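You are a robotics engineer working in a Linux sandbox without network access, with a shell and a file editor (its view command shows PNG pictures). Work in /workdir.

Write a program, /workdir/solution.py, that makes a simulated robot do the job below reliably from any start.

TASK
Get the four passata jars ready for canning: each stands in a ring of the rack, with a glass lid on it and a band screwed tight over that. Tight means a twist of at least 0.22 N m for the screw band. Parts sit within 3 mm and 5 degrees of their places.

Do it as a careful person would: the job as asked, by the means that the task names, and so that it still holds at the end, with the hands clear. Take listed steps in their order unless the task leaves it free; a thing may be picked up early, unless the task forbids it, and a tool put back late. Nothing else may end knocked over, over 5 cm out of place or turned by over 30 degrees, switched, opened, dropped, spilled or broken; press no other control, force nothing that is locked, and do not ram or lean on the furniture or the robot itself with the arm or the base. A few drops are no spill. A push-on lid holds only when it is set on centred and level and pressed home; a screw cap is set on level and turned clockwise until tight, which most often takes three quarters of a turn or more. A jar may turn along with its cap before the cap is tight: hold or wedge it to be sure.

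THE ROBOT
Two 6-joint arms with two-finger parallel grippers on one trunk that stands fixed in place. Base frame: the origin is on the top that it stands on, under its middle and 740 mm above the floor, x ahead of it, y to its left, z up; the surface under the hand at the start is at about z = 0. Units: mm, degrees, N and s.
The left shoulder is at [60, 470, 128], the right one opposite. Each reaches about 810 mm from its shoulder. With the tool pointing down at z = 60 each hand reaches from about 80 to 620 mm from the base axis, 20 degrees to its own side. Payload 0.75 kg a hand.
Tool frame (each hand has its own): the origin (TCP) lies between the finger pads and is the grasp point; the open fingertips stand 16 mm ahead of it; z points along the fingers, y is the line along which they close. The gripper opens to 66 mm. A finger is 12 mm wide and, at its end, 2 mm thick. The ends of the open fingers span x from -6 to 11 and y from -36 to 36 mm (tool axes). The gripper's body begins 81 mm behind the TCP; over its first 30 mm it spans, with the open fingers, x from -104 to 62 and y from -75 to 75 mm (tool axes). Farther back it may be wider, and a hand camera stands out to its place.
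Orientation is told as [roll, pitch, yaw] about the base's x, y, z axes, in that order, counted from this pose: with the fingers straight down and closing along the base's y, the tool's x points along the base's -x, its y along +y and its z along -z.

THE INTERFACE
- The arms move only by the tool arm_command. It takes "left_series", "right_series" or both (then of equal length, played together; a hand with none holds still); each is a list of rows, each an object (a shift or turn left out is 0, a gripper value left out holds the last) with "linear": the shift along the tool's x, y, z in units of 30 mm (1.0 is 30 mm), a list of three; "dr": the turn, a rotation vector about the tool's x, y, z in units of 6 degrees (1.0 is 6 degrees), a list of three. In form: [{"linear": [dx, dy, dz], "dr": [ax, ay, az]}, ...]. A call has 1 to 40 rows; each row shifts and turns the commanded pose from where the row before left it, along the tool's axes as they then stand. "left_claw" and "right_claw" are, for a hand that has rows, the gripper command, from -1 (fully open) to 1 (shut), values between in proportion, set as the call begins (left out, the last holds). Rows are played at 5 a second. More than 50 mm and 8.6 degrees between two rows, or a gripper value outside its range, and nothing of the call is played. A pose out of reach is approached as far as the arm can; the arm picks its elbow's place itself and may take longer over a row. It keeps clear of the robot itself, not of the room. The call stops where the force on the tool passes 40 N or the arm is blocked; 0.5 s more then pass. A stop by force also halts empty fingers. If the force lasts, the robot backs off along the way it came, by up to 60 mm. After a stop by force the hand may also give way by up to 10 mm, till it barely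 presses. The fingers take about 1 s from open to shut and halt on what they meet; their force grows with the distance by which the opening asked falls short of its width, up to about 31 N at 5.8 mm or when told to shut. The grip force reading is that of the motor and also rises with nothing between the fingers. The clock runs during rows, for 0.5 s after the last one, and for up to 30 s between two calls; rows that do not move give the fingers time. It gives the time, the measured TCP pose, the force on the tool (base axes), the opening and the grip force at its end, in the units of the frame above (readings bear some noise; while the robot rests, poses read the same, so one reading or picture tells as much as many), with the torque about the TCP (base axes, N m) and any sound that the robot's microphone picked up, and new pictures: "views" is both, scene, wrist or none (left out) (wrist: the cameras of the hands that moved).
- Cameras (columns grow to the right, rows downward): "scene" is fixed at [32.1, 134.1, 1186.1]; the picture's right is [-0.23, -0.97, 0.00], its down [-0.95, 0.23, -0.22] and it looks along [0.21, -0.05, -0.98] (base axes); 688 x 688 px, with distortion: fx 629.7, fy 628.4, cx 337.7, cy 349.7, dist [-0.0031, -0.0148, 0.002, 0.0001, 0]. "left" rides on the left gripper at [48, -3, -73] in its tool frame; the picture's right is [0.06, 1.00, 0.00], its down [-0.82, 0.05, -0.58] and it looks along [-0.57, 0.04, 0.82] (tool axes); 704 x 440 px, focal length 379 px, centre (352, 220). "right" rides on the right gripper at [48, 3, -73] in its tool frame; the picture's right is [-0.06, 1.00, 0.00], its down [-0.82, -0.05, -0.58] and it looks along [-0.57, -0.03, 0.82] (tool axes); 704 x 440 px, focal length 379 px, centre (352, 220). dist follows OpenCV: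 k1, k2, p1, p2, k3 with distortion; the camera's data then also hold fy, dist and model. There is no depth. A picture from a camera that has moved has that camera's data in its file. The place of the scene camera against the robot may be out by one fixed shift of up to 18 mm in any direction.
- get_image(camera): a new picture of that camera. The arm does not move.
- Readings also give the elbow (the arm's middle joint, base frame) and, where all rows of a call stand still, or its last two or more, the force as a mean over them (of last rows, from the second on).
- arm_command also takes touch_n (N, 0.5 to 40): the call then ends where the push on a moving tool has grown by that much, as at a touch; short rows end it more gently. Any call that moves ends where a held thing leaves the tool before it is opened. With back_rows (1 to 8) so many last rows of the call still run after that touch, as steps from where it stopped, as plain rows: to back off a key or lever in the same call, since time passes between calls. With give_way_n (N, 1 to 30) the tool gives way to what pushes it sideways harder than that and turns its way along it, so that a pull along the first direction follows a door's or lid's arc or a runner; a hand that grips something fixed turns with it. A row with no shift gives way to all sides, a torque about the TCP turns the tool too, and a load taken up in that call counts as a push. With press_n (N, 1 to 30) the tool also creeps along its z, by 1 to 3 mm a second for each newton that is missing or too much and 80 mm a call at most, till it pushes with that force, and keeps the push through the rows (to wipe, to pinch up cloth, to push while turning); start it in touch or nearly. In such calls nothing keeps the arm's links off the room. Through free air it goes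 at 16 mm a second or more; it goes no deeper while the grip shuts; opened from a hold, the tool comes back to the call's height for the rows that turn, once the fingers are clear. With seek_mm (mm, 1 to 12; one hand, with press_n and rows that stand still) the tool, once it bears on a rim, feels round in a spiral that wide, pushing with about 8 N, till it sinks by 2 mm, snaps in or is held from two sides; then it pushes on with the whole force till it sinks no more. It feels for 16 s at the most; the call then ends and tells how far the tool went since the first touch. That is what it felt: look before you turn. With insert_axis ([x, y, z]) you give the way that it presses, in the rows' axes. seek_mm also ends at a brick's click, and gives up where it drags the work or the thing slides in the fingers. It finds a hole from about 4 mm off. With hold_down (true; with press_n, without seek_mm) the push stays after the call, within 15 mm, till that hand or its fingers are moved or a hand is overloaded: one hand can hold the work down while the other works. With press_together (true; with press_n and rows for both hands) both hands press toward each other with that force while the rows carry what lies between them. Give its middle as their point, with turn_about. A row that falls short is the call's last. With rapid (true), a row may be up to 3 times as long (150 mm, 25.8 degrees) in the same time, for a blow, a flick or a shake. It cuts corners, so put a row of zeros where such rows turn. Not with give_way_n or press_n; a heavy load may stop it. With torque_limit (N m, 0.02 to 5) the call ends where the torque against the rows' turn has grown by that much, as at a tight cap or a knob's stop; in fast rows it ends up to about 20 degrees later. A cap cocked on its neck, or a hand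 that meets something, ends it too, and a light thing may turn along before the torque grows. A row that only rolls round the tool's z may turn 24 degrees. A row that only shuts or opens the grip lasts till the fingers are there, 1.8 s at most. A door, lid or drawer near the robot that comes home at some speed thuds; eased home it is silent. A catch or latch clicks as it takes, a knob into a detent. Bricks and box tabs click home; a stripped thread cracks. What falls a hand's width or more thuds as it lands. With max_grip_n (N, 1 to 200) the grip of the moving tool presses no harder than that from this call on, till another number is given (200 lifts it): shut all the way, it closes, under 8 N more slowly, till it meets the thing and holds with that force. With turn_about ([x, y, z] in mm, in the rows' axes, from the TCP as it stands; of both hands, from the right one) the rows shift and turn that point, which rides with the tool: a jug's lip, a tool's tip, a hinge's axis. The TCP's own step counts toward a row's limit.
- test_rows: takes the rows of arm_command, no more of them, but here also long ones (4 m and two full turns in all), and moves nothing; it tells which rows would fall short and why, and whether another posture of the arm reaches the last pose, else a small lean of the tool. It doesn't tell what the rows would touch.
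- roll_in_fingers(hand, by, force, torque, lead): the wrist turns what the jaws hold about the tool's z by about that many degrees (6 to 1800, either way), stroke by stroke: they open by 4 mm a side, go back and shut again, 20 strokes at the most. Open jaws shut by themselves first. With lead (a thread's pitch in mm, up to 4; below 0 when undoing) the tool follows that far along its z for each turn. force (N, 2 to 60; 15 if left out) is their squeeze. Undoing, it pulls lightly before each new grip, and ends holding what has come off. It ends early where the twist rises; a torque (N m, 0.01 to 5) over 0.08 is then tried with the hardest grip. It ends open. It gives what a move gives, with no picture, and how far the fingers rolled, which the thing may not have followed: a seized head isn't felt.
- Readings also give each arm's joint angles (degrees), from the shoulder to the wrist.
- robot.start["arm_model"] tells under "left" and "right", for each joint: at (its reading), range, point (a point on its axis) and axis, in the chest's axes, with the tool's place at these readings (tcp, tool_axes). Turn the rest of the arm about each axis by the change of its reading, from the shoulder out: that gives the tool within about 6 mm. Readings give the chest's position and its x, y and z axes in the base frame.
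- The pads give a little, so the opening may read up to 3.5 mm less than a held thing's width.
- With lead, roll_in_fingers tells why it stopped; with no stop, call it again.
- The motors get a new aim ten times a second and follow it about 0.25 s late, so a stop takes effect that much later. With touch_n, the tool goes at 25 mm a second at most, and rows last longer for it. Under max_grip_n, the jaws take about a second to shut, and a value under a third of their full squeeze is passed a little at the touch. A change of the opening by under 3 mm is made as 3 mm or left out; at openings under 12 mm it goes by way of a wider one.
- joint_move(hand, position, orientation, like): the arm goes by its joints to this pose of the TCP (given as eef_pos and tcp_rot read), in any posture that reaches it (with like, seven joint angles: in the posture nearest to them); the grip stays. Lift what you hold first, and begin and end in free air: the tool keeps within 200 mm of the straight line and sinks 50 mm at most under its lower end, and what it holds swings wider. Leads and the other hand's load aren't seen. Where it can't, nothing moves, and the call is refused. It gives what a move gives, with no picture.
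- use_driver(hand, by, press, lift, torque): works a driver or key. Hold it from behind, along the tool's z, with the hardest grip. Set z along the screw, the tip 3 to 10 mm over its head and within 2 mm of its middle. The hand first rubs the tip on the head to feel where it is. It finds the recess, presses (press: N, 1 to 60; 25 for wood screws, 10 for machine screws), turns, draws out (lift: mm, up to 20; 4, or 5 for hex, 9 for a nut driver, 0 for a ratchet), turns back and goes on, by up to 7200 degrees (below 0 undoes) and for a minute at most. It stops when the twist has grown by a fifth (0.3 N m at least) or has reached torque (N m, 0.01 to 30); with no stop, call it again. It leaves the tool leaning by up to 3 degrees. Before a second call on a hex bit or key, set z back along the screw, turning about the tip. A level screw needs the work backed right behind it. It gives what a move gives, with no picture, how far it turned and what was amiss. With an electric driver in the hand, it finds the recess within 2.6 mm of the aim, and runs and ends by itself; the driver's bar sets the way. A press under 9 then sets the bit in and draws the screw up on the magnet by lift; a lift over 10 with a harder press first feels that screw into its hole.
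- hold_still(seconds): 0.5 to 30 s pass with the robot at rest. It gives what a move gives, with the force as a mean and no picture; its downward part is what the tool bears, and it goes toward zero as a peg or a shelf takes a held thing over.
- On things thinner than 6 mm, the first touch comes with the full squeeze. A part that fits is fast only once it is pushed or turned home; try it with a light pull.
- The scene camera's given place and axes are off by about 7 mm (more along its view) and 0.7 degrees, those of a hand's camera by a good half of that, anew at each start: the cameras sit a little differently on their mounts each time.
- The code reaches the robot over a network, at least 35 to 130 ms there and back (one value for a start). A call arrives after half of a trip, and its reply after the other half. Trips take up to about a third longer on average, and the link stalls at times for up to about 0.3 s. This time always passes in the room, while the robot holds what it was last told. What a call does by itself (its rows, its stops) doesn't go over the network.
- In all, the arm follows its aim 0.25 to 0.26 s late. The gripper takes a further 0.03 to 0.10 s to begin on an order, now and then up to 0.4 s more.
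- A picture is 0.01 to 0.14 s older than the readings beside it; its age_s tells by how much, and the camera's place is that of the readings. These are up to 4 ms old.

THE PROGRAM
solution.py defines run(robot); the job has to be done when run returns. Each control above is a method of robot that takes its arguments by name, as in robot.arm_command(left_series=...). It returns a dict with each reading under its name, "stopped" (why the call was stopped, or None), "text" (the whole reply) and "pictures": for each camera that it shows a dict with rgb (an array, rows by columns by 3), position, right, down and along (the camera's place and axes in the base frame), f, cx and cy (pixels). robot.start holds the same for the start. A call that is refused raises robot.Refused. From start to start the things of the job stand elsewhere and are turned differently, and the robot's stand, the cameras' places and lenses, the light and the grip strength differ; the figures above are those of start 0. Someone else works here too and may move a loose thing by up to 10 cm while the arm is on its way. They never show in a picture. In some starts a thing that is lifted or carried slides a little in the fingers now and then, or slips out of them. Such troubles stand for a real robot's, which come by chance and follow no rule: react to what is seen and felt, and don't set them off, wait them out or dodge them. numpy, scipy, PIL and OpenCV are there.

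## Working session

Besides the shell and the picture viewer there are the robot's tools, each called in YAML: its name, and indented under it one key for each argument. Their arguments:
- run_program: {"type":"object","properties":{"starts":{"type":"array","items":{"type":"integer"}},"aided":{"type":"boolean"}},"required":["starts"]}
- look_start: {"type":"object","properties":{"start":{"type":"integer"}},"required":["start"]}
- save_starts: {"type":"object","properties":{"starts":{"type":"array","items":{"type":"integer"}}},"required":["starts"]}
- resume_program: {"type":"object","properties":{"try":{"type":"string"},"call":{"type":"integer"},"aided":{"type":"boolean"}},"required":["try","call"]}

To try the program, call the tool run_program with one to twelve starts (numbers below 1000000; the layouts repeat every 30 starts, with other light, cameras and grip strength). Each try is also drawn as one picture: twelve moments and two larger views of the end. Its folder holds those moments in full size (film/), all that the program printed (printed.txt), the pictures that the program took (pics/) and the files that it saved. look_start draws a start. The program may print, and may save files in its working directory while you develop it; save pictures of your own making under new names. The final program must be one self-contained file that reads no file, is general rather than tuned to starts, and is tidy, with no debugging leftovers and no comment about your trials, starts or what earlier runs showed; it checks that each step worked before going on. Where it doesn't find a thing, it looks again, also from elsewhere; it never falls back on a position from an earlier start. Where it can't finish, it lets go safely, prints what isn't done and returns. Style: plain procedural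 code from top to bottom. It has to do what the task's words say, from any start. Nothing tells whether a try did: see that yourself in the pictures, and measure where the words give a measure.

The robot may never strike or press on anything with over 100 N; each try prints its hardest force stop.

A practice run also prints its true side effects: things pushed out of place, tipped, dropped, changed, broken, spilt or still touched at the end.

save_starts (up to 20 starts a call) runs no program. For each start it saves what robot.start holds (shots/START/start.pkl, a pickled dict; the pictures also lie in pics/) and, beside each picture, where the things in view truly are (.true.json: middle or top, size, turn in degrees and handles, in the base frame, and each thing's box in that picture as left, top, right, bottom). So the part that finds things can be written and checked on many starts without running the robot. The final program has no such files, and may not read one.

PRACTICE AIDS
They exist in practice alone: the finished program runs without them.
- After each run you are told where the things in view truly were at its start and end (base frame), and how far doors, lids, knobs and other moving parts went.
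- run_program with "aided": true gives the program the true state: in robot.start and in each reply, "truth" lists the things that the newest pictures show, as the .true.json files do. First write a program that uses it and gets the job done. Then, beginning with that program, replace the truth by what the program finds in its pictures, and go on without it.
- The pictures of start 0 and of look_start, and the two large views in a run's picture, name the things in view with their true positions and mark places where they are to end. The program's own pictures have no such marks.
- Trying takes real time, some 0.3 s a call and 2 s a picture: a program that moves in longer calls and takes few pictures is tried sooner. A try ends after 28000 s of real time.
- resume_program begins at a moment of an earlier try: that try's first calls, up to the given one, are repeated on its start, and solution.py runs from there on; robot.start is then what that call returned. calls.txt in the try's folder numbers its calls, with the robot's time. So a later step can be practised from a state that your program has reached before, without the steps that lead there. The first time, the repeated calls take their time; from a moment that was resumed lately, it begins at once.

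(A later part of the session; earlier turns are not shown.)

View /workdir/view/a.png

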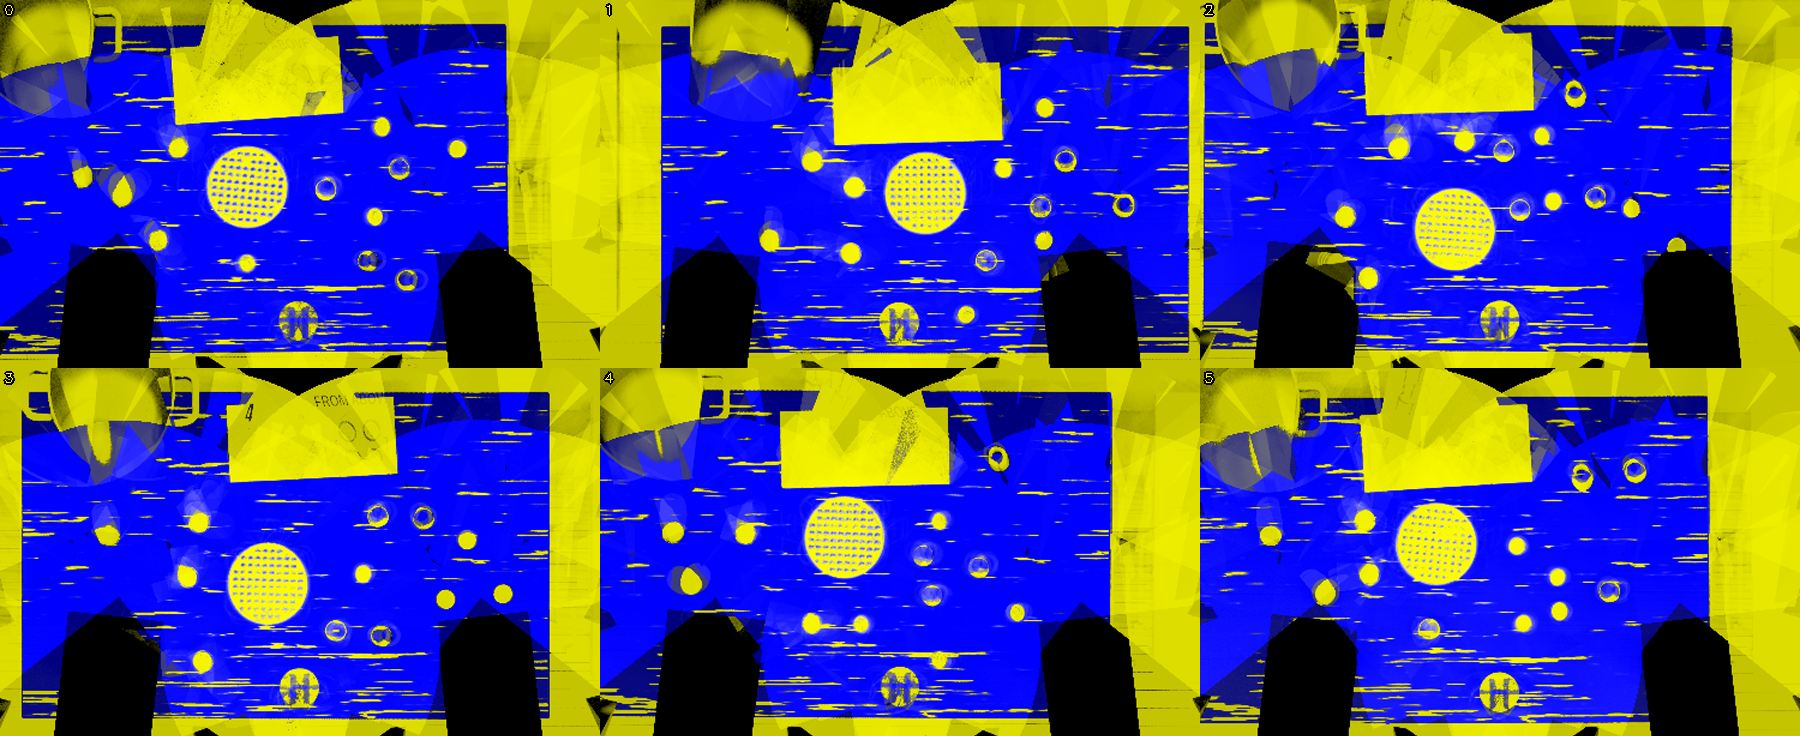

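```bash
cd /workdir; ls; ls src dev runs | head -100; wc -l src/*; cat dev/build.sh; cat src/p1_kin.py
```

```text
__pycache__
dev
pics
runs
shots
solution.py
src
start0
view
dev:
base0.py
build.sh
cal1.pkl
cal1.py
cal2.py
cal3.py
cal4.py
calib.pkl
cover.py
g1.py
grid.py
harness.py
hull.npy
hull.py
lay.py
lib.py
mk.sh
mont.py
mot0.py
off4.py
t1.py
t2.py
t3.py
t4.py
t5.py
t6.py
t7.py
t8.py
t9.py
util.py

runs:
003_start0
004_start15
004_start2
004_start4
004_start9
005_start4
006_start4
007_start4
008_start4
009_start4
010_start4
011_start4
012_start4
013_start14
013_start9
014_start1
014_start10
014_start12
014_start20
014_start3
014_start5
014_start7
014_start8
015_start13

src:
p1_kin.py
p2_motion.py
p3_view.py
p4_parts.py
p5_space.py
  136 src/p1_kin.py
  124 src/p2_motion.py
  157 src/p3_view.py
  118 src/p4_parts.py
  176 src/p5_space.py
  711 total
#!/bin/bash
# build.sh            -> clean solution;  build.sh dev < tail -> with harness and tail
cd /workdir; cat src/p*.py > solution.py
if [ "$1" = dev ]; then cat dev/harness.py - >> solution.py; fi
python3 -m py_compile solution.py
"""Closes four passata jars with glass lids and screw bands and stands them in the canning rack.

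Each arm first calibrates itself against the holes of the rack. Then every jar is brought to a free
spot that both arms reach, gets its lid and band, is tightened while the other hand holds it, and is
stood in a ring. Lengths are in mm, forces in N, torques in N m; angles are radians unless named.
"""
from types import SimpleNamespace

import cv2
import numpy as np
from scipy.optimize import least_squares
from scipy.spatial.transform import Rotation

DEG = np.pi / 180
UP = np.array([0.0, 0.0, 1.0])

# The arm: link lengths, joint ranges, and how its soft joints give (per N m) and stick.
UPPER_ARM = np.array([59.55, 0.0, 300.0])
FOREARM = 300.0
HAND = 199.7
WRIST_TO_TOOL = np.array([[0.0, 0, 1], [0, 1, 0], [-1, 0, 0]])
JOINT_MIN = np.array([-165, -98, 22, -165, -98, -168]) * DEG
JOINT_MAX = np.array([165, 68, 172, 165, 120, 168]) * DEG
GIVE = np.array([0.15, 0.15, 0.16, 1.1, 0.7, 0.0]) * DEG
STICK = np.array([0.23, 0.58, 0.45, 0.12, 0.09, 0.32]) * DEG

# How far the arm may differ from its readings: joint zeros, base shift and tilt, camera shift and turn.
ERROR_SPREAD = np.r_[np.array([1, 0.7, 0.7, 3, 2.5, 2]) * DEG, 8, 5, 2, [0.6 * DEG] * 2, [4] * 3, [0.4 * DEG] * 3]


class Trouble(Exception):
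    """A step did not work out."""


# ---------------------------------------------------------------- kinematics

def about_x(a):
    return np.array([[1, 0, 0], [0, np.cos(a), -np.sin(a)], [0, np.sin(a), np.cos(a)]])


def about_y(a):
    return np.array([[np.cos(a), 0, np.sin(a)], [0, 1, 0], [-np.sin(a), 0, np.cos(a)]])


def about_z(a):
    return np.array([[np.cos(a), -np.sin(a), 0], [np.sin(a), np.cos(a), 0], [0, 0, 1]])


def turn_matrix(vector):
    return Rotation.from_rotvec(vector).as_matrix()


def turn_vector(matrix):
    return Rotation.from_matrix(matrix).as_rotvec()


def length(v):
    return np.linalg.norm(v, axis=-1)


def wrapped(angle, period=2 * np.pi):
    return (angle + period / 2) % period - period / 2


def at_height(point, z):
    return np.array([point[0], point[1], z], float)


FINGERS_DOWN = np.diag([-1.0, 1.0, -1.0])


def chain(arm, q):
    """Tool place and axes as the robot reckons them, with a point on and the direction of each joint axis."""
    upper = about_z(q[0]) @ about_y(q[1])
    fore = upper @ about_y(q[2] - np.pi / 2) @ about_x(q[3])
    hand = fore @ about_y(q[4]) @ about_x(q[5])
    elbow = arm.shoulder + upper @ UPPER_ARM
    wrist = elbow + fore[:, 0] * FOREARM
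    points = np.array([arm.shoulder, arm.shoulder, elbow, wrist, wrist, wrist])
    axes = np.array([UP, upper[:, 1], upper[:, 1], fore[:, 0], fore[:, 1], hand[:, 0]])
    return wrist + hand[:, 0] * HAND, hand @ WRIST_TO_TOOL, points, axes


def tool_pose(arm, q=None):
    """Where the tool truly is at these joint readings (the present ones by default)."""
    P, R = chain(arm, (arm.q if q is None else q) + arm.error[:6])[:2]
    tilt = about_x(arm.error[9]) @ about_y(arm.error[10])
    return arm.shoulder + arm.error[6:9] + tilt @ (P - arm.shoulder), tilt @ R


def camera_pose(arm, q=None):
    P, R = tool_pose(arm, q)
    return P + R @ (arm.lens + arm.error[11:14]), R @ turn_matrix(arm.error[14:]) @ arm.lens_axes


def joints_for(arm, P, R):
    """Joint readings that truly put the tool at this pose, or None where it is out of reach."""
    tilt = about_x(arm.error[9]) @ about_y(arm.error[10])
    R = tilt.T @ R
    wrist = tilt.T @ (P - arm.shoulder - arm.error[6:9]) - R[:, 2] * HAND
    upper, crook = length(UPPER_ARM), np.arctan2(UPPER_ARM[0], UPPER_ARM[2])
    cosine = (wrist @ wrist - upper ** 2 - FOREARM ** 2) / (2 * upper * FOREARM)
    if abs(cosine) > 1:
        return None
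    bend = np.arccos(cosine)
    q0 = np.arctan2(wrist[1], wrist[0])
    q1 = np.arctan2(length(wrist[:2]), wrist[2]) - np.arctan2(FOREARM * np.sin(bend), upper + FOREARM * cosine) - crook
    q2 = bend + crook
    M = (about_z(q0) @ about_y(q1 + q2 - np.pi / 2)).T @ R @ WRIST_TO_TOOL.T
    side = -1 if M[2, 0] > 0 else 1
    q3 = np.arctan2(side * M[1, 0], -side * M[2, 0])
    q4 = side * np.arccos(np.clip(M[0, 0], -1, 1))
    q5 = np.arctan2(side * M[0, 1], side * M[0, 2])
    q = np.array([q0, q1, q2, q3, q4, q5]) - arm.error[:6]
    return q if np.all((q > JOINT_MIN) & (q < JOINT_MAX)) else None


def heading(arm, P):
    return np.arctan2(P[1] - arm.shoulder[1], P[0] - arm.shoulder[0])


def hand_axes(arm, P, roll=0.0, lean=0.0):
    """Fingers down at P, leaning away from the camera's side, then turned clockwise from the line of the arm."""
    return about_z(heading(arm, P) - roll) @ about_y(-lean) @ FINGERS_DOWN


def joint_loads(arm, q):
    """Torque on each joint from the weight of the arm and from the downward load on its tool."""
    P, R, points, axes = chain(arm, q)
    shoulder, elbow, wrist = points[1:4]
    weights = [(7.8, shoulder + 0.7 * (elbow - shoulder), 2), (7.4, elbow + 0.65 * (wrist - elbow), 3),
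               (6.9, wrist + 84 * R[:, 2] - 9 * R[:, 0], 6), (arm.load, P, 6)]
    torque = np.zeros(6)
    for weight, place, carried_by in weights:
        torque[:carried_by] += np.sum(np.cross(place - points, -weight * UP / 1000) * axes, axis=1)[:carried_by]
    return torque
```

```bash
cd /workdir; cat src/p2_motion.py; cat src/p3_view.py
```

```text
# ---------------------------------------------------------------- moving

def new_arm(robot, name):
    sign = 1 if name == 'right' else -1
    arm = SimpleNamespace(robot=robot, name=name, sign=sign, shoulder=np.array([60.0, -470 * sign, 128]),
                          error=np.zeros(len(ERROR_SPREAD)), bias=np.zeros(6), load=0.0, command=None,
                          opening=66.0, held=None)
    take_readings(arm, robot.start)
    P, R = chain(arm, arm.q)[:2]
    picture = robot.start['pictures'][name]
    arm.lens = R.T @ (np.array(picture['position']) - P)
    arm.lens_axes = R.T @ picture_axes(picture)
    return arm


def take_readings(arm, reply):
    """Keeps the readings of a reply; the joint angles are refined with the finer reading of the tool's pose."""
    a = np.array(reply[arm.name + '_joint angles']) * DEG
    q = a[[0, 1, 3, 4, 5, 6]] * [arm.sign, 1, 1, arm.sign, 1, arm.sign]
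    P, R, points, axes = chain(arm, q)
    read_axes = Rotation.from_euler('xyz', reply[arm.name + '_tcp_rot'], degrees=True).as_matrix() @ FINGERS_DOWN
    slopes = np.vstack([np.cross(axes, P - points).T / 100, axes.T, np.eye(6)])
    misses = np.r_[(reply[arm.name + '_eef_pos'] - P) / 100, turn_vector(read_axes @ R.T), np.zeros(6)]
    arm.q = q + np.linalg.lstsq(slopes, misses, rcond=None)[0]
    arm.gap = reply[arm.name + '_finger_gap']
    arm.torque = np.array(reply[arm.name + '_ft_torque'])
    arm.stopped = reply.get('stopped')


def aim_for(arm, q):
    """The joint command under which the soft arm comes to rest at q."""
    return q - GIVE * joint_loads(arm, q) - arm.bias


def take_command(arm):
    """Commands the arm to stay where it is, so that the pose which the rows start from is known again."""
    aim = aim_for(arm, arm.q)
    P, R = chain(arm, aim)[:2]
    like = np.insert(aim * [arm.sign, 1, 1, arm.sign, 1, arm.sign], 2, 0) / DEG
    angles = Rotation.from_matrix(R @ FINGERS_DOWN).as_euler('xyz', degrees=True)
    reply = arm.robot.joint_move(hand=arm.name, position=P.tolist(), orientation=angles.tolist(), like=like.tolist())
    arm.command = (P, R)
    take_readings(arm, reply)


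def play(arm, aims, **options):
    """Sends joint commands as rows. Returns False where the robot stopped early."""
    if arm.command is None:
        take_command(arm)
    rows = []
    P, R = arm.command
    for aim in aims:
        to_P, to_R = chain(arm, aim)[:2]
        parts = int(max(length(to_P - P) / 48, length(turn_vector(R.T @ to_R)) / (8.4 * DEG))) + 1
        shift, turn = (to_P - P) / parts, turn_vector(R.T @ to_R) / parts
        for _ in range(parts):
            rows.append({'linear': (R.T @ shift / 30).tolist(), 'dr': (turn / (6 * DEG)).tolist()})
            R = R @ turn_matrix(turn)
        P, R = to_P, to_R
    for first in range(0, len(rows), 40):
        take_readings(arm, arm.robot.arm_command(**{arm.name + '_series': rows[first:first + 40]}, **options))
        if arm.stopped:
            arm.command = None
            return False
    arm.command = (P, R)
    return True


def follow(arm, path, **options):
    """Runs through joint positions, leading each joint by its friction, and comes to rest at the last."""
    aims, before, lead = [], arm.q, np.zeros(6)
    for q in path:
        lead = np.where(abs(q - before) > 1e-4, np.clip((q - before) / 5e-4, -1, 1), lead)
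        aims.append(aim_for(arm, q) + STICK * lead)
        before = q
    return play(arm, aims + [aims[-1]] * 2 + [aim_for(arm, path[-1])], **options)


def eased(steps):
    t = np.linspace(0, 1, int(np.ceil(1.5 * max(steps, 0.5))) + 1)[1:]
    return t * t * (3 - 2 * t)


def joint_path(arm, start, goal, speed=45.0):
    """Even turns of all joints; speed is in mm a row."""
    poses = [chain(arm, start + t * (goal - start)) for t in np.linspace(0, 1, 7)]
    way = sum(length(b[0] - a[0]) for a, b in zip(poses, poses[1:]))
    turn = sum(length(turn_vector(a[1].T @ b[1])) for a, b in zip(poses, poses[1:]))
    return [start + t * (goal - start) for t in eased(max(way / speed, turn / (8 * DEG)))]


def line_path(arm, P, R=None, speed=15.0):
    """A straight line of the tool from where it is; speed is in mm a row."""
    from_P, from_R = tool_pose(arm)
    turn = np.zeros(3) if R is None else turn_vector(R @ from_R.T)
    path = [joints_for(arm, from_P + t * (P - from_P), turn_matrix(t * turn) @ from_R)
            for t in eased(max(length(P - from_P) / speed, length(turn) / (8 * DEG)))]
    if any(q is None for q in path):
        raise Trouble('the %s arm cannot reach %s' % (arm.name, np.round(P)))
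    return path


def move(arm, path):
    if not follow(arm, path):
        raise Trouble('the %s arm was stopped: %s' % (arm.name, arm.stopped))


def settle(arm, P, R, within=0.6, speed=15.0):
    """Goes to a pose in free air and corrects until the readings agree with it."""
    for _ in range(5):
        path = line_path(arm, P, R, speed)
        move(arm, path)
        if length(tool_pose(arm)[0] - P) < within:
            break
        arm.bias = np.clip(arm.bias + 0.7 * (arm.q - path[-1]), -0.8 * DEG, 0.8 * DEG)


def set_fingers(arm, opening):
    """Opens or shuts the fingers to this width and waits for them."""
    rows = [{'linear': [0, 0, 0], 'dr': [0, 0, 0]}] * (3 + int(abs(opening - arm.gap) / 12))
    take_readings(arm, arm.robot.arm_command(**{arm.name + '_series': rows, arm.name + '_claw': 1 - opening / 33}))
    arm.opening = opening


# ---------------------------------------------------------------- pictures

def picture_axes(picture):
    return Rotation.from_matrix(np.column_stack([picture[k] for k in ('right', 'down', 'along')])).as_matrix()


def new_view(picture, position, axes):
    return SimpleNamespace(rgb=np.asarray(picture['rgb'], np.float32), position=position, axes=axes,
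                           focal=np.array([picture['f'], picture.get('fy', picture['f'])]),
                           centre=np.array([picture['cx'], picture['cy']]) - 0.5,
                           dist=picture.get('dist') if picture.get('dist') is not None else np.zeros(5))


def hand_view(arm):
    return new_view(arm.robot.get_image(camera=arm.name)['pictures'][arm.name], *camera_pose(arm))


def scene_view(robot):
    picture = robot.get_image(camera='scene')['pictures']['scene']
    return new_view(picture, np.array(picture['position'], float), picture_axes(picture))


def project(view, points):
    """Pixels of points in the base frame."""
    local = (points - view.position) @ view.axes
    x, y = np.clip(np.moveaxis(local[..., :2] / np.maximum(local[..., 2:], 1e-3), -1, 0), -1.3, 1.3)
    k1, k2, p1, p2, k3 = view.dist
    r2 = x * x + y * y
    radial = 1 + r2 * (k1 + r2 * (k2 + r2 * k3))
    bent = [x * radial + 2 * p1 * x * y + p2 * (r2 + 2 * x * x), y * radial + 2 * p2 * x * y + p1 * (r2 + 2 * y * y)]
    return np.stack(bent, axis=-1) * view.focal + view.centre


def sample(image, pixels, outside=0.0):
    """Values of an image at a two-dimensional array of pixels."""
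    return cv2.remap(image, pixels.astype(np.float32), None, cv2.INTER_LINEAR, borderValue=[outside] * 4)


def plane_grid(low, high, z, step):
    x, y = np.meshgrid(np.arange(low[0], high[0], step), np.arange(low[1], high[1], step), indexing='ij')
    return np.stack([x, y, np.full(x.shape, float(z))], axis=-1)


def circle(radius, count):
    a = np.linspace(0, 2 * np.pi, count, endpoint=False)
    return radius * np.column_stack([np.cos(a), np.sin(a), np.zeros(count)])


def ring_mean(image, inner, outer, step):
    """Mean of a top view over a ring round each of its points."""
    n = int(outer / step) + 1
    r = np.hypot(*np.mgrid[-n:n + 1, -n:n + 1]) * step
    kernel = (np.clip((outer - r) / step + 0.5, 0, 1) * np.clip((r - inner) / step + 0.5 + (inner == 0), 0, 1))
    return cv2.filter2D(image, -1, (kernel / kernel.sum()).astype(np.float32), borderType=cv2.BORDER_CONSTANT)


def peaks(score, least, apart):
    """Indices of the local maxima of a score, the best first."""
    tops = np.argwhere((score >= cv2.dilate(score, np.ones((2 * apart + 1,) * 2))) & (score > least))
    return tops[np.argsort(-score[tuple(tops.T)])]


# ---------------------------------------------------------------- the rack

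RACK_RADIUS = 102.0
PLATE_TOP = 6.0
HOLE_PITCH = 18.0
RING_PLACES = 46.0 * np.array([[1, 1, 0], [1, -1, 0], [-1, 1, 0], [-1, -1, 0]])


def plate_likeness(view):
    """Near 1 on bright steel, near 0 on the blue table and on the dark robot."""
    red, blue = view.rgb[..., 0], view.rgb[..., 2]
    return np.clip((red - 0.6 * blue) / (0.25 * np.percentile(blue, 75)) - 0.5, 0, 1).astype(np.float32)


def rack_candidates(view):
    """Rough places of bright discs of the rack's size, the likeliest first."""
    grid = plane_grid((-100, -450), (650, 450), PLATE_TOP, 4)
    plate = sample(plate_likeness(view), project(view, grid))
    score = ring_mean(plate, 0, 95, 4) - 1.5 * ring_mean(plate, 110, 130, 4)
    return [grid[tuple(i)] * [1, 1, 0] for i in peaks(score * (grid[..., 0] < 480), 0.1, 15)[:3]]


def hole_centres(view, near):
    """Centres of dark dots with bright steel all round them, on the plane of the rack's plate."""
    grid = plane_grid(near[:2] - 170, near[:2] + 170, PLATE_TOP, 0.7)
    top = sample(np.ascontiguousarray(view.rgb[..., 0]), project(view, grid))
    rim = np.zeros((21, 21), np.uint8)
    cv2.circle(rim, (10, 10), 10, 1)
    smooth = cv2.GaussianBlur(top, (0, 0), 2.0)
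    steel = cv2.erode(smooth, rim)
    contrast = (steel - smooth) / (steel + 30)
    centres = []
    for i, j in peaks(contrast, 0.25, 10):
        window = np.s_[max(i - 9, 0):i + 10, max(j - 9, 0):j + 10]
        weight = np.clip(0.85 * steel[i, j] - top[window], 0, 0.4 * steel[i, j])
        weight *= length(grid[window] - grid[i, j]) < 6.3
        if weight.any():
            centres.append(np.tensordot(weight, grid[window], 2) / weight.sum())
    return np.reshape(centres, (-1, 3))


def grow_lattice(dots, seed, yaw):
    """Numbers the dots by row and column, spreading out from one of them. Returns the numbers and which fit."""
    steps = dots - dots[seed]
    turned = steps @ about_z(yaw)[:2, :2]
    close = (length(steps) > 0.7 * HOLE_PITCH) & (length(steps) < 1.25 * HOLE_PITCH)
    if close.sum() < 3:
        return turned, np.zeros(len(dots), bool)
    skew = np.angle(np.exp(4j * np.arctan2(turned[close, 1], turned[close, 0])).sum()) / 4
    index = turned @ about_z(skew)[:2, :2] / length(steps[close]).mean()
    for reach in (1.6, 2.4, 3.3, 4.5, 6, 12, 12):
        fits = (length(index - np.round(index)) < 0.27) & (length(index) < reach)
        if fits.sum() < 10:
            terms = np.column_stack([steps, np.ones(len(dots))])
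            index = terms @ np.linalg.lstsq(terms[fits], np.round(index[fits]), rcond=None)[0]
        else:
            mapping = cv2.findHomography(steps[fits], np.round(index[fits]), cv2.LMEDS)[0]
            if mapping is None:
                break
            index = cv2.perspectiveTransform(steps[None], mapping)[0]
    return np.round(index), (length(index - np.round(index)) < 0.08) & (length(index) < 11)


def see_rack(view, near, yaw):
    """The rack's middle and axes in the camera's frame, from its grid of holes; None where they don't show."""
    dots = hole_centres(view, near)
    if len(dots) < 12:
        return None
    seeds = np.argsort(-(length(dots[:, None] - dots) < 2.3 * HOLE_PITCH).sum(axis=1))[:6]
    index, fits = max((grow_lattice(dots[:, :2], seed, yaw) for seed in seeds), key=lambda found: found[1].sum())
    index, pixels = index[fits], project(view, dots[fits])
    if len(np.unique(index, axis=0)) < 12 or np.ptp(index, axis=0).min() < 3:
        return None
    mapping = cv2.findHomography(index, pixels)[0]
    plate, outline = plate_likeness(view), circle(1 / HOLE_PITCH, 90)[None, :, :2]
    choices = []
    for middle in plane_grid(index.max(axis=0) - 5.5, index.min(axis=0) + 6, 0, 1).reshape(-1, 3)[:, :2]:
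        inside, outside = (sample(plate, cv2.perspectiveTransform(middle + outline * r, mapping), np.nan)
                           for r in (RACK_RADIUS - 5, RACK_RADIUS + 5))
        choices.append((np.nansum(inside - outside) - 5 * np.sum(length(index - middle) > 5), *middle))
    if not choices or max(choices)[0] < 8:
        return None
    holes = np.column_stack([(index - max(choices)[1:]) * HOLE_PITCH, np.full(len(index), PLATE_TOP)])
    rays = (pixels - view.centre) / view.focal
    turn, shift = turn_vector(view.axes.T @ about_z(yaw)), view.axes.T @ (near - view.position)
    for _ in range(4):
        _, turn, shift = cv2.solvePnP(holes, rays, np.eye(3), None, turn.copy(), shift.copy(), True)
        miss = length(cv2.projectPoints(holes, turn, shift, np.eye(3), None)[0][:, 0] - rays) * view.focal[0]
        good = miss < max(0.25, 2.2 * np.median(miss))
        holes, rays = holes[good], rays[good]
    if len(holes) < 10 or np.median(miss) > 0.5:
        return None
    return SimpleNamespace(middle=shift.ravel(), axes=turn_matrix(turn.ravel()), holes=len(holes), miss=np.median(miss))
```

```bash
cd /workdir; cat src/p4_parts.py; cat src/p5_space.py
```

```text
# ---------------------------------------------------------------- the parts

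# Each edge is an arc round the part's axis: radius, depth under its top, bearings from the camera's side
# in degrees, the colour that changes there, and whether that colour rises (1) or falls (-1) outwards.
SIZES = {
    'jar': SimpleNamespace(radius=28.0, height=95.0,
                           edges=[(19.7, 0.0, (0, 55), 'red', -1), (19.7, 12.0, (100, 180), 'red', -1)]),
    'lid': SimpleNamespace(radius=23.0, height=16.0,
                           edges=[(23.0, 6.0, (0, 55), 'pale', -1), (23.0, 0.5, (85, 180), 'pale', -1)]),
    'band': SimpleNamespace(radius=26.5, height=21.0,
                            edges=[(18.5, 0.0, (0, 75), 'gold', 1), (25.5, 0.3, (115, 180), 'gold', -1)]),
}


def colours(view):
    """Maps of the colours that tell the parts from the blue table."""
    r, g, b = np.moveaxis(view.rgb, -1, 0)
    return {'red': (r - g) / (r + g + 20), 'gold': 2 * (np.minimum(r, g) - b) / (r + g + 20),
            'blue': (b - r) / (b + r + 20), 'pale': g / 255}


def step_up(image, low, high):
    return np.clip((image - low) / (high - low), 0, 1).astype(np.float32)


def table_likeness(colour):
    """Near 1 where the picture shows the blue table, judged against the table's own hue in it."""
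    bluish = colour['blue'][(colour['blue'] > 0.06) & (colour['pale'] > 0.35)]
    hue = np.median(bluish) if bluish.size > 5000 else 0.2
    return step_up(colour['blue'], 0.4 * hue, 0.6 * hue)


def part_evidence(view, low, high, step=3.0):
    """For each kind, a top view of how much the picture speaks for (up to 1) or against one standing there."""
    colour = colours(view)
    table = table_likeness(colour)
    light = np.median(colour['pale'][table > 0.9]) if table.mean() > 0.02 else 0.6
    red, gold = step_up(colour['red'], 0.15, 0.35), step_up(colour['gold'], 0.15, 0.35)
    pale = step_up(colour['pale'] / light, 1.0, 1.15) * (1 - table) * (1 - step_up(colour['gold'], 0.08, 0.16))
    pixels = {z: project(view, plane_grid(low, high, z, step)) for z in (13, 21, 45, 80)}

    def mean(image, z, inner, outer):
        return ring_mean(sample(image, pixels[z]), inner, outer, step)

    def verdict(likeness, around, bare):
        return step_up(likeness, 0.55, 1) * step_up(around, 0.15, 0.4) - step_up(bare, 0.4, 0.8)

    jar = 0.6 * mean(red, 80, 0, 20) + 0.2 * mean(red, 45, 0, 22) + 0.2 * mean(red, 13, 0, 22) \
        - 0.3 * mean(red, 80, 26, 34)
    lid = mean(pale, 13, 0, 22) - mean(pale, 13, 27, 35)
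    band = mean(gold, 21, 19, 25) - 0.5 * mean(gold, 21, 0, 16) - 0.5 * mean(gold, 21, 28, 33)
    return {'jar': verdict(jar + 0.15, mean(table, 80, 32, 50), mean(table, 80, 0, 18)),
            'lid': verdict(lid, mean(table, 13, 28, 40), mean(table, 13, 0, 18)),
            'band': verdict(band + 0.15, mean(table, 21, 30, 45), mean(table, 21, 20, 25))}


def spot_parts(views, low, high, step=3.0):
    """The parts that these pictures show on the table between two corners, the surest first."""
    evidence = [part_evidence(view, low, high, step) for view in views]
    found = []
    for kind, size in SIZES.items():
        score = sum(e[kind] for e in evidence)
        for index in peaks(score, 0.25, int(30 / step)):
            found.append(SimpleNamespace(kind=kind, place=at_height(low + index * step, size.height),
                                         score=score[tuple(index)]))
    parts = []
    for part in sorted(found, key=lambda p: -p.score):
        if all(length(part.place[:2] - other.place[:2]) > 35 for other in parts):
            parts.append(part)
    return parts


def edge_points(view, colour, kind, top, axis, width):
    """Rays through the strongest edges near the arcs of a part, with the radius and depth of each one's arc."""
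    toward = np.cross(axis, np.cross(view.position - top, axis))
    toward /= length(toward)
    offsets = np.arange(-width - 1, width + 1, 0.1)
    found = []
    for radius, depth, (first, last), name, sense in SIZES[kind].edges:
        a = np.arange(first + 2, last, 4) * DEG
        a = np.r_[a, -a][:, None]
        outward = np.cos(a) * toward + np.sin(a) * np.cross(axis, toward)
        points = top - depth * axis + outward[:, None] * (radius + offsets[:, None])
        profile = cv2.GaussianBlur(sample(colour[name], project(view, points), np.nan), (15, 1), 3)
        rise = np.nan_to_num(sense * (profile[:, 8:] - profile[:, :-8]))[:, 6:-6]
        for row, best in enumerate(rise.argmax(axis=1)):
            found.append((*(points[row, best + 10] - view.position), radius, depth, rise[row, best] > 0.04))
    return np.array(found)


def fit_part(view, kind, top, axis=UP, height_spread=2.0, tilt_spread=0.001):
    """The middle of a part's top and its axis, fitted to its edges, and the share of the edges that agree."""
    colour = colours(view)
    across = np.linalg.svd(axis[None])[2][1:]

    def pose(values):
        tilted = axis + values[3:] @ across
        return top + values[:3], tilted / length(tilted)

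    def misses(values, edges):
        middle, up = pose(values)
        rays, radii, depths = edges[:, :3], edges[:, 3], edges[:, 4]
        along = ((middle - view.position) @ up - depths) / (rays @ up)
        off = length(view.position + rays * along[:, None] - (middle - depths[:, None] * up)) - radii
        return np.r_[off, values[:3] @ axis / height_spread, values[3:] / tilt_spread]

    values = np.zeros(5)
    for width in (5.0, 3.0, 1.5, 1.0):
        edges = edge_points(view, colour, kind, *pose(values), width)
        clear = edges[edges[:, 5] > 0]
        if len(clear) < 12:
            return SimpleNamespace(top=top, axis=axis, share=0.0)
        values = least_squares(misses, values, args=(clear,), loss='cauchy', f_scale=0.25 * width,
                               x_scale=[1, 1, 1, 0.03, 0.03], max_nfev=15).x
    middle, up = pose(values)
    return SimpleNamespace(top=middle, axis=up, share=np.sum(abs(misses(values, clear)[:-3]) < 0.35) / len(edges))


# ---------------------------------------------------------------- keeping clear

def hand_outline(opening):
    """Points on the hull of a hand in its tool frame: fingers, slide, camera, motor and wrist."""
    g = opening / 2
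    corners = [((-4, 8), (g + 3,), (16,)), ((-11, 11), (g + 11,), (0,)), ((-18, 18), (g + 20,), (-20,)),
               ((-27, 27), (g + 28,), (-45,)), ((-22, 22), (40, 78), (-75, -102)), ((61,), (10,), (-75, -95)),
               ((-116, -80), (24,), (-97, -138)), ((-42, 25), (25,), (-100, -145)), ((-30, 30), (30,), (-190, -230))]
    return np.array([(x, side * y, z) for xs, ys, zs in corners for x in xs for y in ys for z in zs
                     for side in (-1, 1)], float)


def hand_points(arm, P, R):
    """The hull of the hand, and of what it holds, at a pose."""
    points = hand_outline(arm.opening)
    if arm.held is not None:
        points = np.vstack([points, arm.held.outline])
    return P + points @ R.T


def clearance(points, columns):
    """Least distance of points from upright cylinders, given as rows of x, y, radius and height."""
    aside = length(points[:, None, :2] - columns[:, :2]) - columns[:, 2]
    above = points[:, 2:] - columns[:, 3]
    return (np.hypot(np.maximum(aside, 0), np.maximum(above, 0)) + np.minimum(np.maximum(aside, above), 0)).min()


def slope_columns(foot_points):
    """Cylinders that cover the leaflet, which leans back from its foot."""
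    return [(x + back, y, 22, min(2.3 * back + 20, 270)) for x, y in foot_points for back in (22, 50, 80, 115, 155)]


def obstacles(table, but=None):
    """What the hands keep off: the robot's mast and bases, the leaflet, the pot, the rack and the parts."""
    columns = [(0, 0, 54, 45), (0, 0, 36, 110), (-25, 0, 32, 250), (-70, 0, 45, 900)]
    for y in (-470, 470):
        columns += [(60, y, 104, 12), (60, y, 58, 150)]
    if not table.surveyed:
        return np.array(columns + [(0, 0, 2000, 150)] + slope_columns((440, y) for y in range(-280, 420, 40)))
    columns += table.backdrop
    columns += [(*part.place[:2], SIZES[part.kind].radius, part.place[2]) for part in table.parts if part is not but]
    columns += [(*table.rack[:2], RACK_RADIUS + 5, 63)]
    return np.array(columns, float)


def path_clearance(arm, path, columns):
    return min(clearance(hand_points(arm, *tool_pose(arm, q)), columns) for q in path)


def raised(arm, q, z):
    """The same pose of the tool at least this high, drawn in towards the shoulder as far as the reach asks."""
    P, R = tool_pose(arm, q)
    if P[2] >= z:
        return q
    for draw in np.arange(0, 0.5, 0.03):
        high = joints_for(arm, at_height(P + draw * (arm.shoulder - P), z), R)
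        if high is not None:
            return high
    return q


def travel(arm, goal, columns, margin=25.0):
    """Goes to joint positions by the lowest way that keeps clear."""
    enough = min(margin, path_clearance(arm, [arm.q, goal], columns) - 2)
    ways = []
    for z in (0, 100, 160, 220, 280, 340):
        corners = [arm.q, raised(arm, arm.q, z), raised(arm, goal, z), goal]
        path = [q for a, b in zip(corners, corners[1:]) if a is not b for q in joint_path(arm, a, b)]
        ways.append((path_clearance(arm, path, columns), path))
        if ways[-1][0] >= enough:
            break
    move(arm, max(ways, key=lambda way: way[0])[1])


def pose_beside(arm, bearing, reach, z, lean=0.0):
    """Joint positions with the tool at a bearing from the shoulder; bearings count towards the other arm."""
    P = at_height(arm.shoulder + about_z(arm.sign * bearing)[:, 0] * reach, z)
    return joints_for(arm, P, hand_axes(arm, P, 0, lean))


def park(arm, table):
    travel(arm, pose_beside(arm, -15 * DEG, 230, 260), obstacles(table))


# ---------------------------------------------------------------- calibration

def rack_poses(arm, table):
    """Joint positions from which the hand's camera looks at the rack, all round it and in all turns."""
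    columns = obstacles(table)
    sight = np.array([-np.sin(22 * DEG), 0, np.cos(22 * DEG)])
    poses = []
    for bearing in np.arange(0, 360, 30) * DEG:
        for slant, distance in ((8, 290), (24, 310), (38, 350), (48, 420)):
            ray = about_z(bearing) @ about_y(slant * DEG) @ -UP
            level = Rotation.align_vectors([ray], [FINGERS_DOWN @ sight])[0].as_matrix() @ FINGERS_DOWN
            for spin in np.arange(0, 360, 40) * DEG:
                R = turn_matrix(ray * spin) @ level
                P = table.rack - ray * distance - R @ arm.lens
                q = joints_for(arm, P, R)
                if q is not None and abs(q[3]) < 45 * DEG and q[4] > 20 * DEG and q[2] > 35 * DEG \
                        and clearance(hand_points(arm, P, R), columns) > 25:
                    poses.append(q)
    return poses


def sighting_miss(arm, q, seen, rack, yaw):
    """How far a sighting of the rack differs from what the arm's model gives, in units of its accuracy."""
    position, axes = camera_pose(arm, q)
    turn = turn_vector(axes @ seen.axes @ about_z(-yaw))
    return np.r_[(position + axes @ seen.middle - rack) / 0.3, np.r_[turn[:2], wrapped(turn[2], np.pi / 2)] / (0.08 * DEG)]


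def fit_arms(arms, table, sightings):
    """Fits the errors of both arms and the place of the rack to the sightings. Returns each one's miss."""
    def misses(values):
        for arm, error in zip(arms, values[3:].reshape(len(arms), -1)):
            arm.error = error * ERROR_SPREAD
        table.rack, table.yaw = at_height(values, 0), values[2] * DEG
        return np.concatenate([sighting_miss(*s, table.rack, table.yaw) for s in sightings] + [values[3:]])

    start = np.concatenate([table.rack[:2], [table.yaw / DEG]] + [arm.error / ERROR_SPREAD for arm in arms])
    fit = least_squares(misses, start, max_nfev=12)
    return length(misses(fit.x)[:6 * len(sightings)].reshape(-1, 6))


def find_rack(arms, table):
    """Looks over the table until the rack's holes are seen."""
    for bearing in (55, 35, 75):
        for arm in arms:
            travel(arm, pose_beside(arm, bearing * DEG, 330, 280), obstacles(table))
            view = hand_view(arm)
            for near in rack_candidates(view):
                seen = see_rack(view, near, 0.0)
                if seen is not None:
                    axes = view.axes @ seen.axes
                    table.rack = at_height(view.position + view.axes @ seen.middle, 0)
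                    table.yaw = np.arctan2(axes[1, 0], axes[0, 0])
                    return arm
            park(arm, table)
    raise Trouble('the rack was not found')


def sight_rack(arm, table, count=7):
    """Sightings of the rack from poses that differ as much as they can."""
    poses, visited, sightings = rack_poses(arm, table), [arm.q], []
    weight = np.array([3, 2, 2, 2, 2, 0.6])
    while poses and len(sightings) < count and len(visited) < count + 5:
        goal = poses.pop(int(np.argmax([min(length((q - v) * weight) for v in visited) for q in poses])))
        travel(arm, goal, obstacles(table))
        visited.append(goal)
        seen = see_rack(hand_view(arm), table.rack, table.yaw)
        if seen is not None:
            sightings.append((arm, arm.q, seen))
    park(arm, table)
    return sightings


def calibrate(arms, table):
    """Finds how each arm and its camera differ from their readings, and where the rack stands."""
    for _ in range(3):
        first = find_rack(arms, table)
        sightings = [s for arm in sorted(arms, key=lambda a: a is not first) for s in sight_rack(arm, table)]
        while all(sum(s[0] is arm for s in sightings) >= 5 for arm in arms):
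            misses = fit_arms(arms, table, sightings)
            if misses.max() < 6:
                return
            del sightings[int(np.argmax(misses))]
        for arm in arms:
            arm.error = np.zeros(len(ERROR_SPREAD))
    raise Trouble('the arms could not be calibrated on the rack')


SURVEY_POSES = [(190, -80), (190, -35), (400, -20), (400, 10), (190, 10), (190, 55), (400, 40), (400, 65), (400, 85),
                (190, 100)]
```

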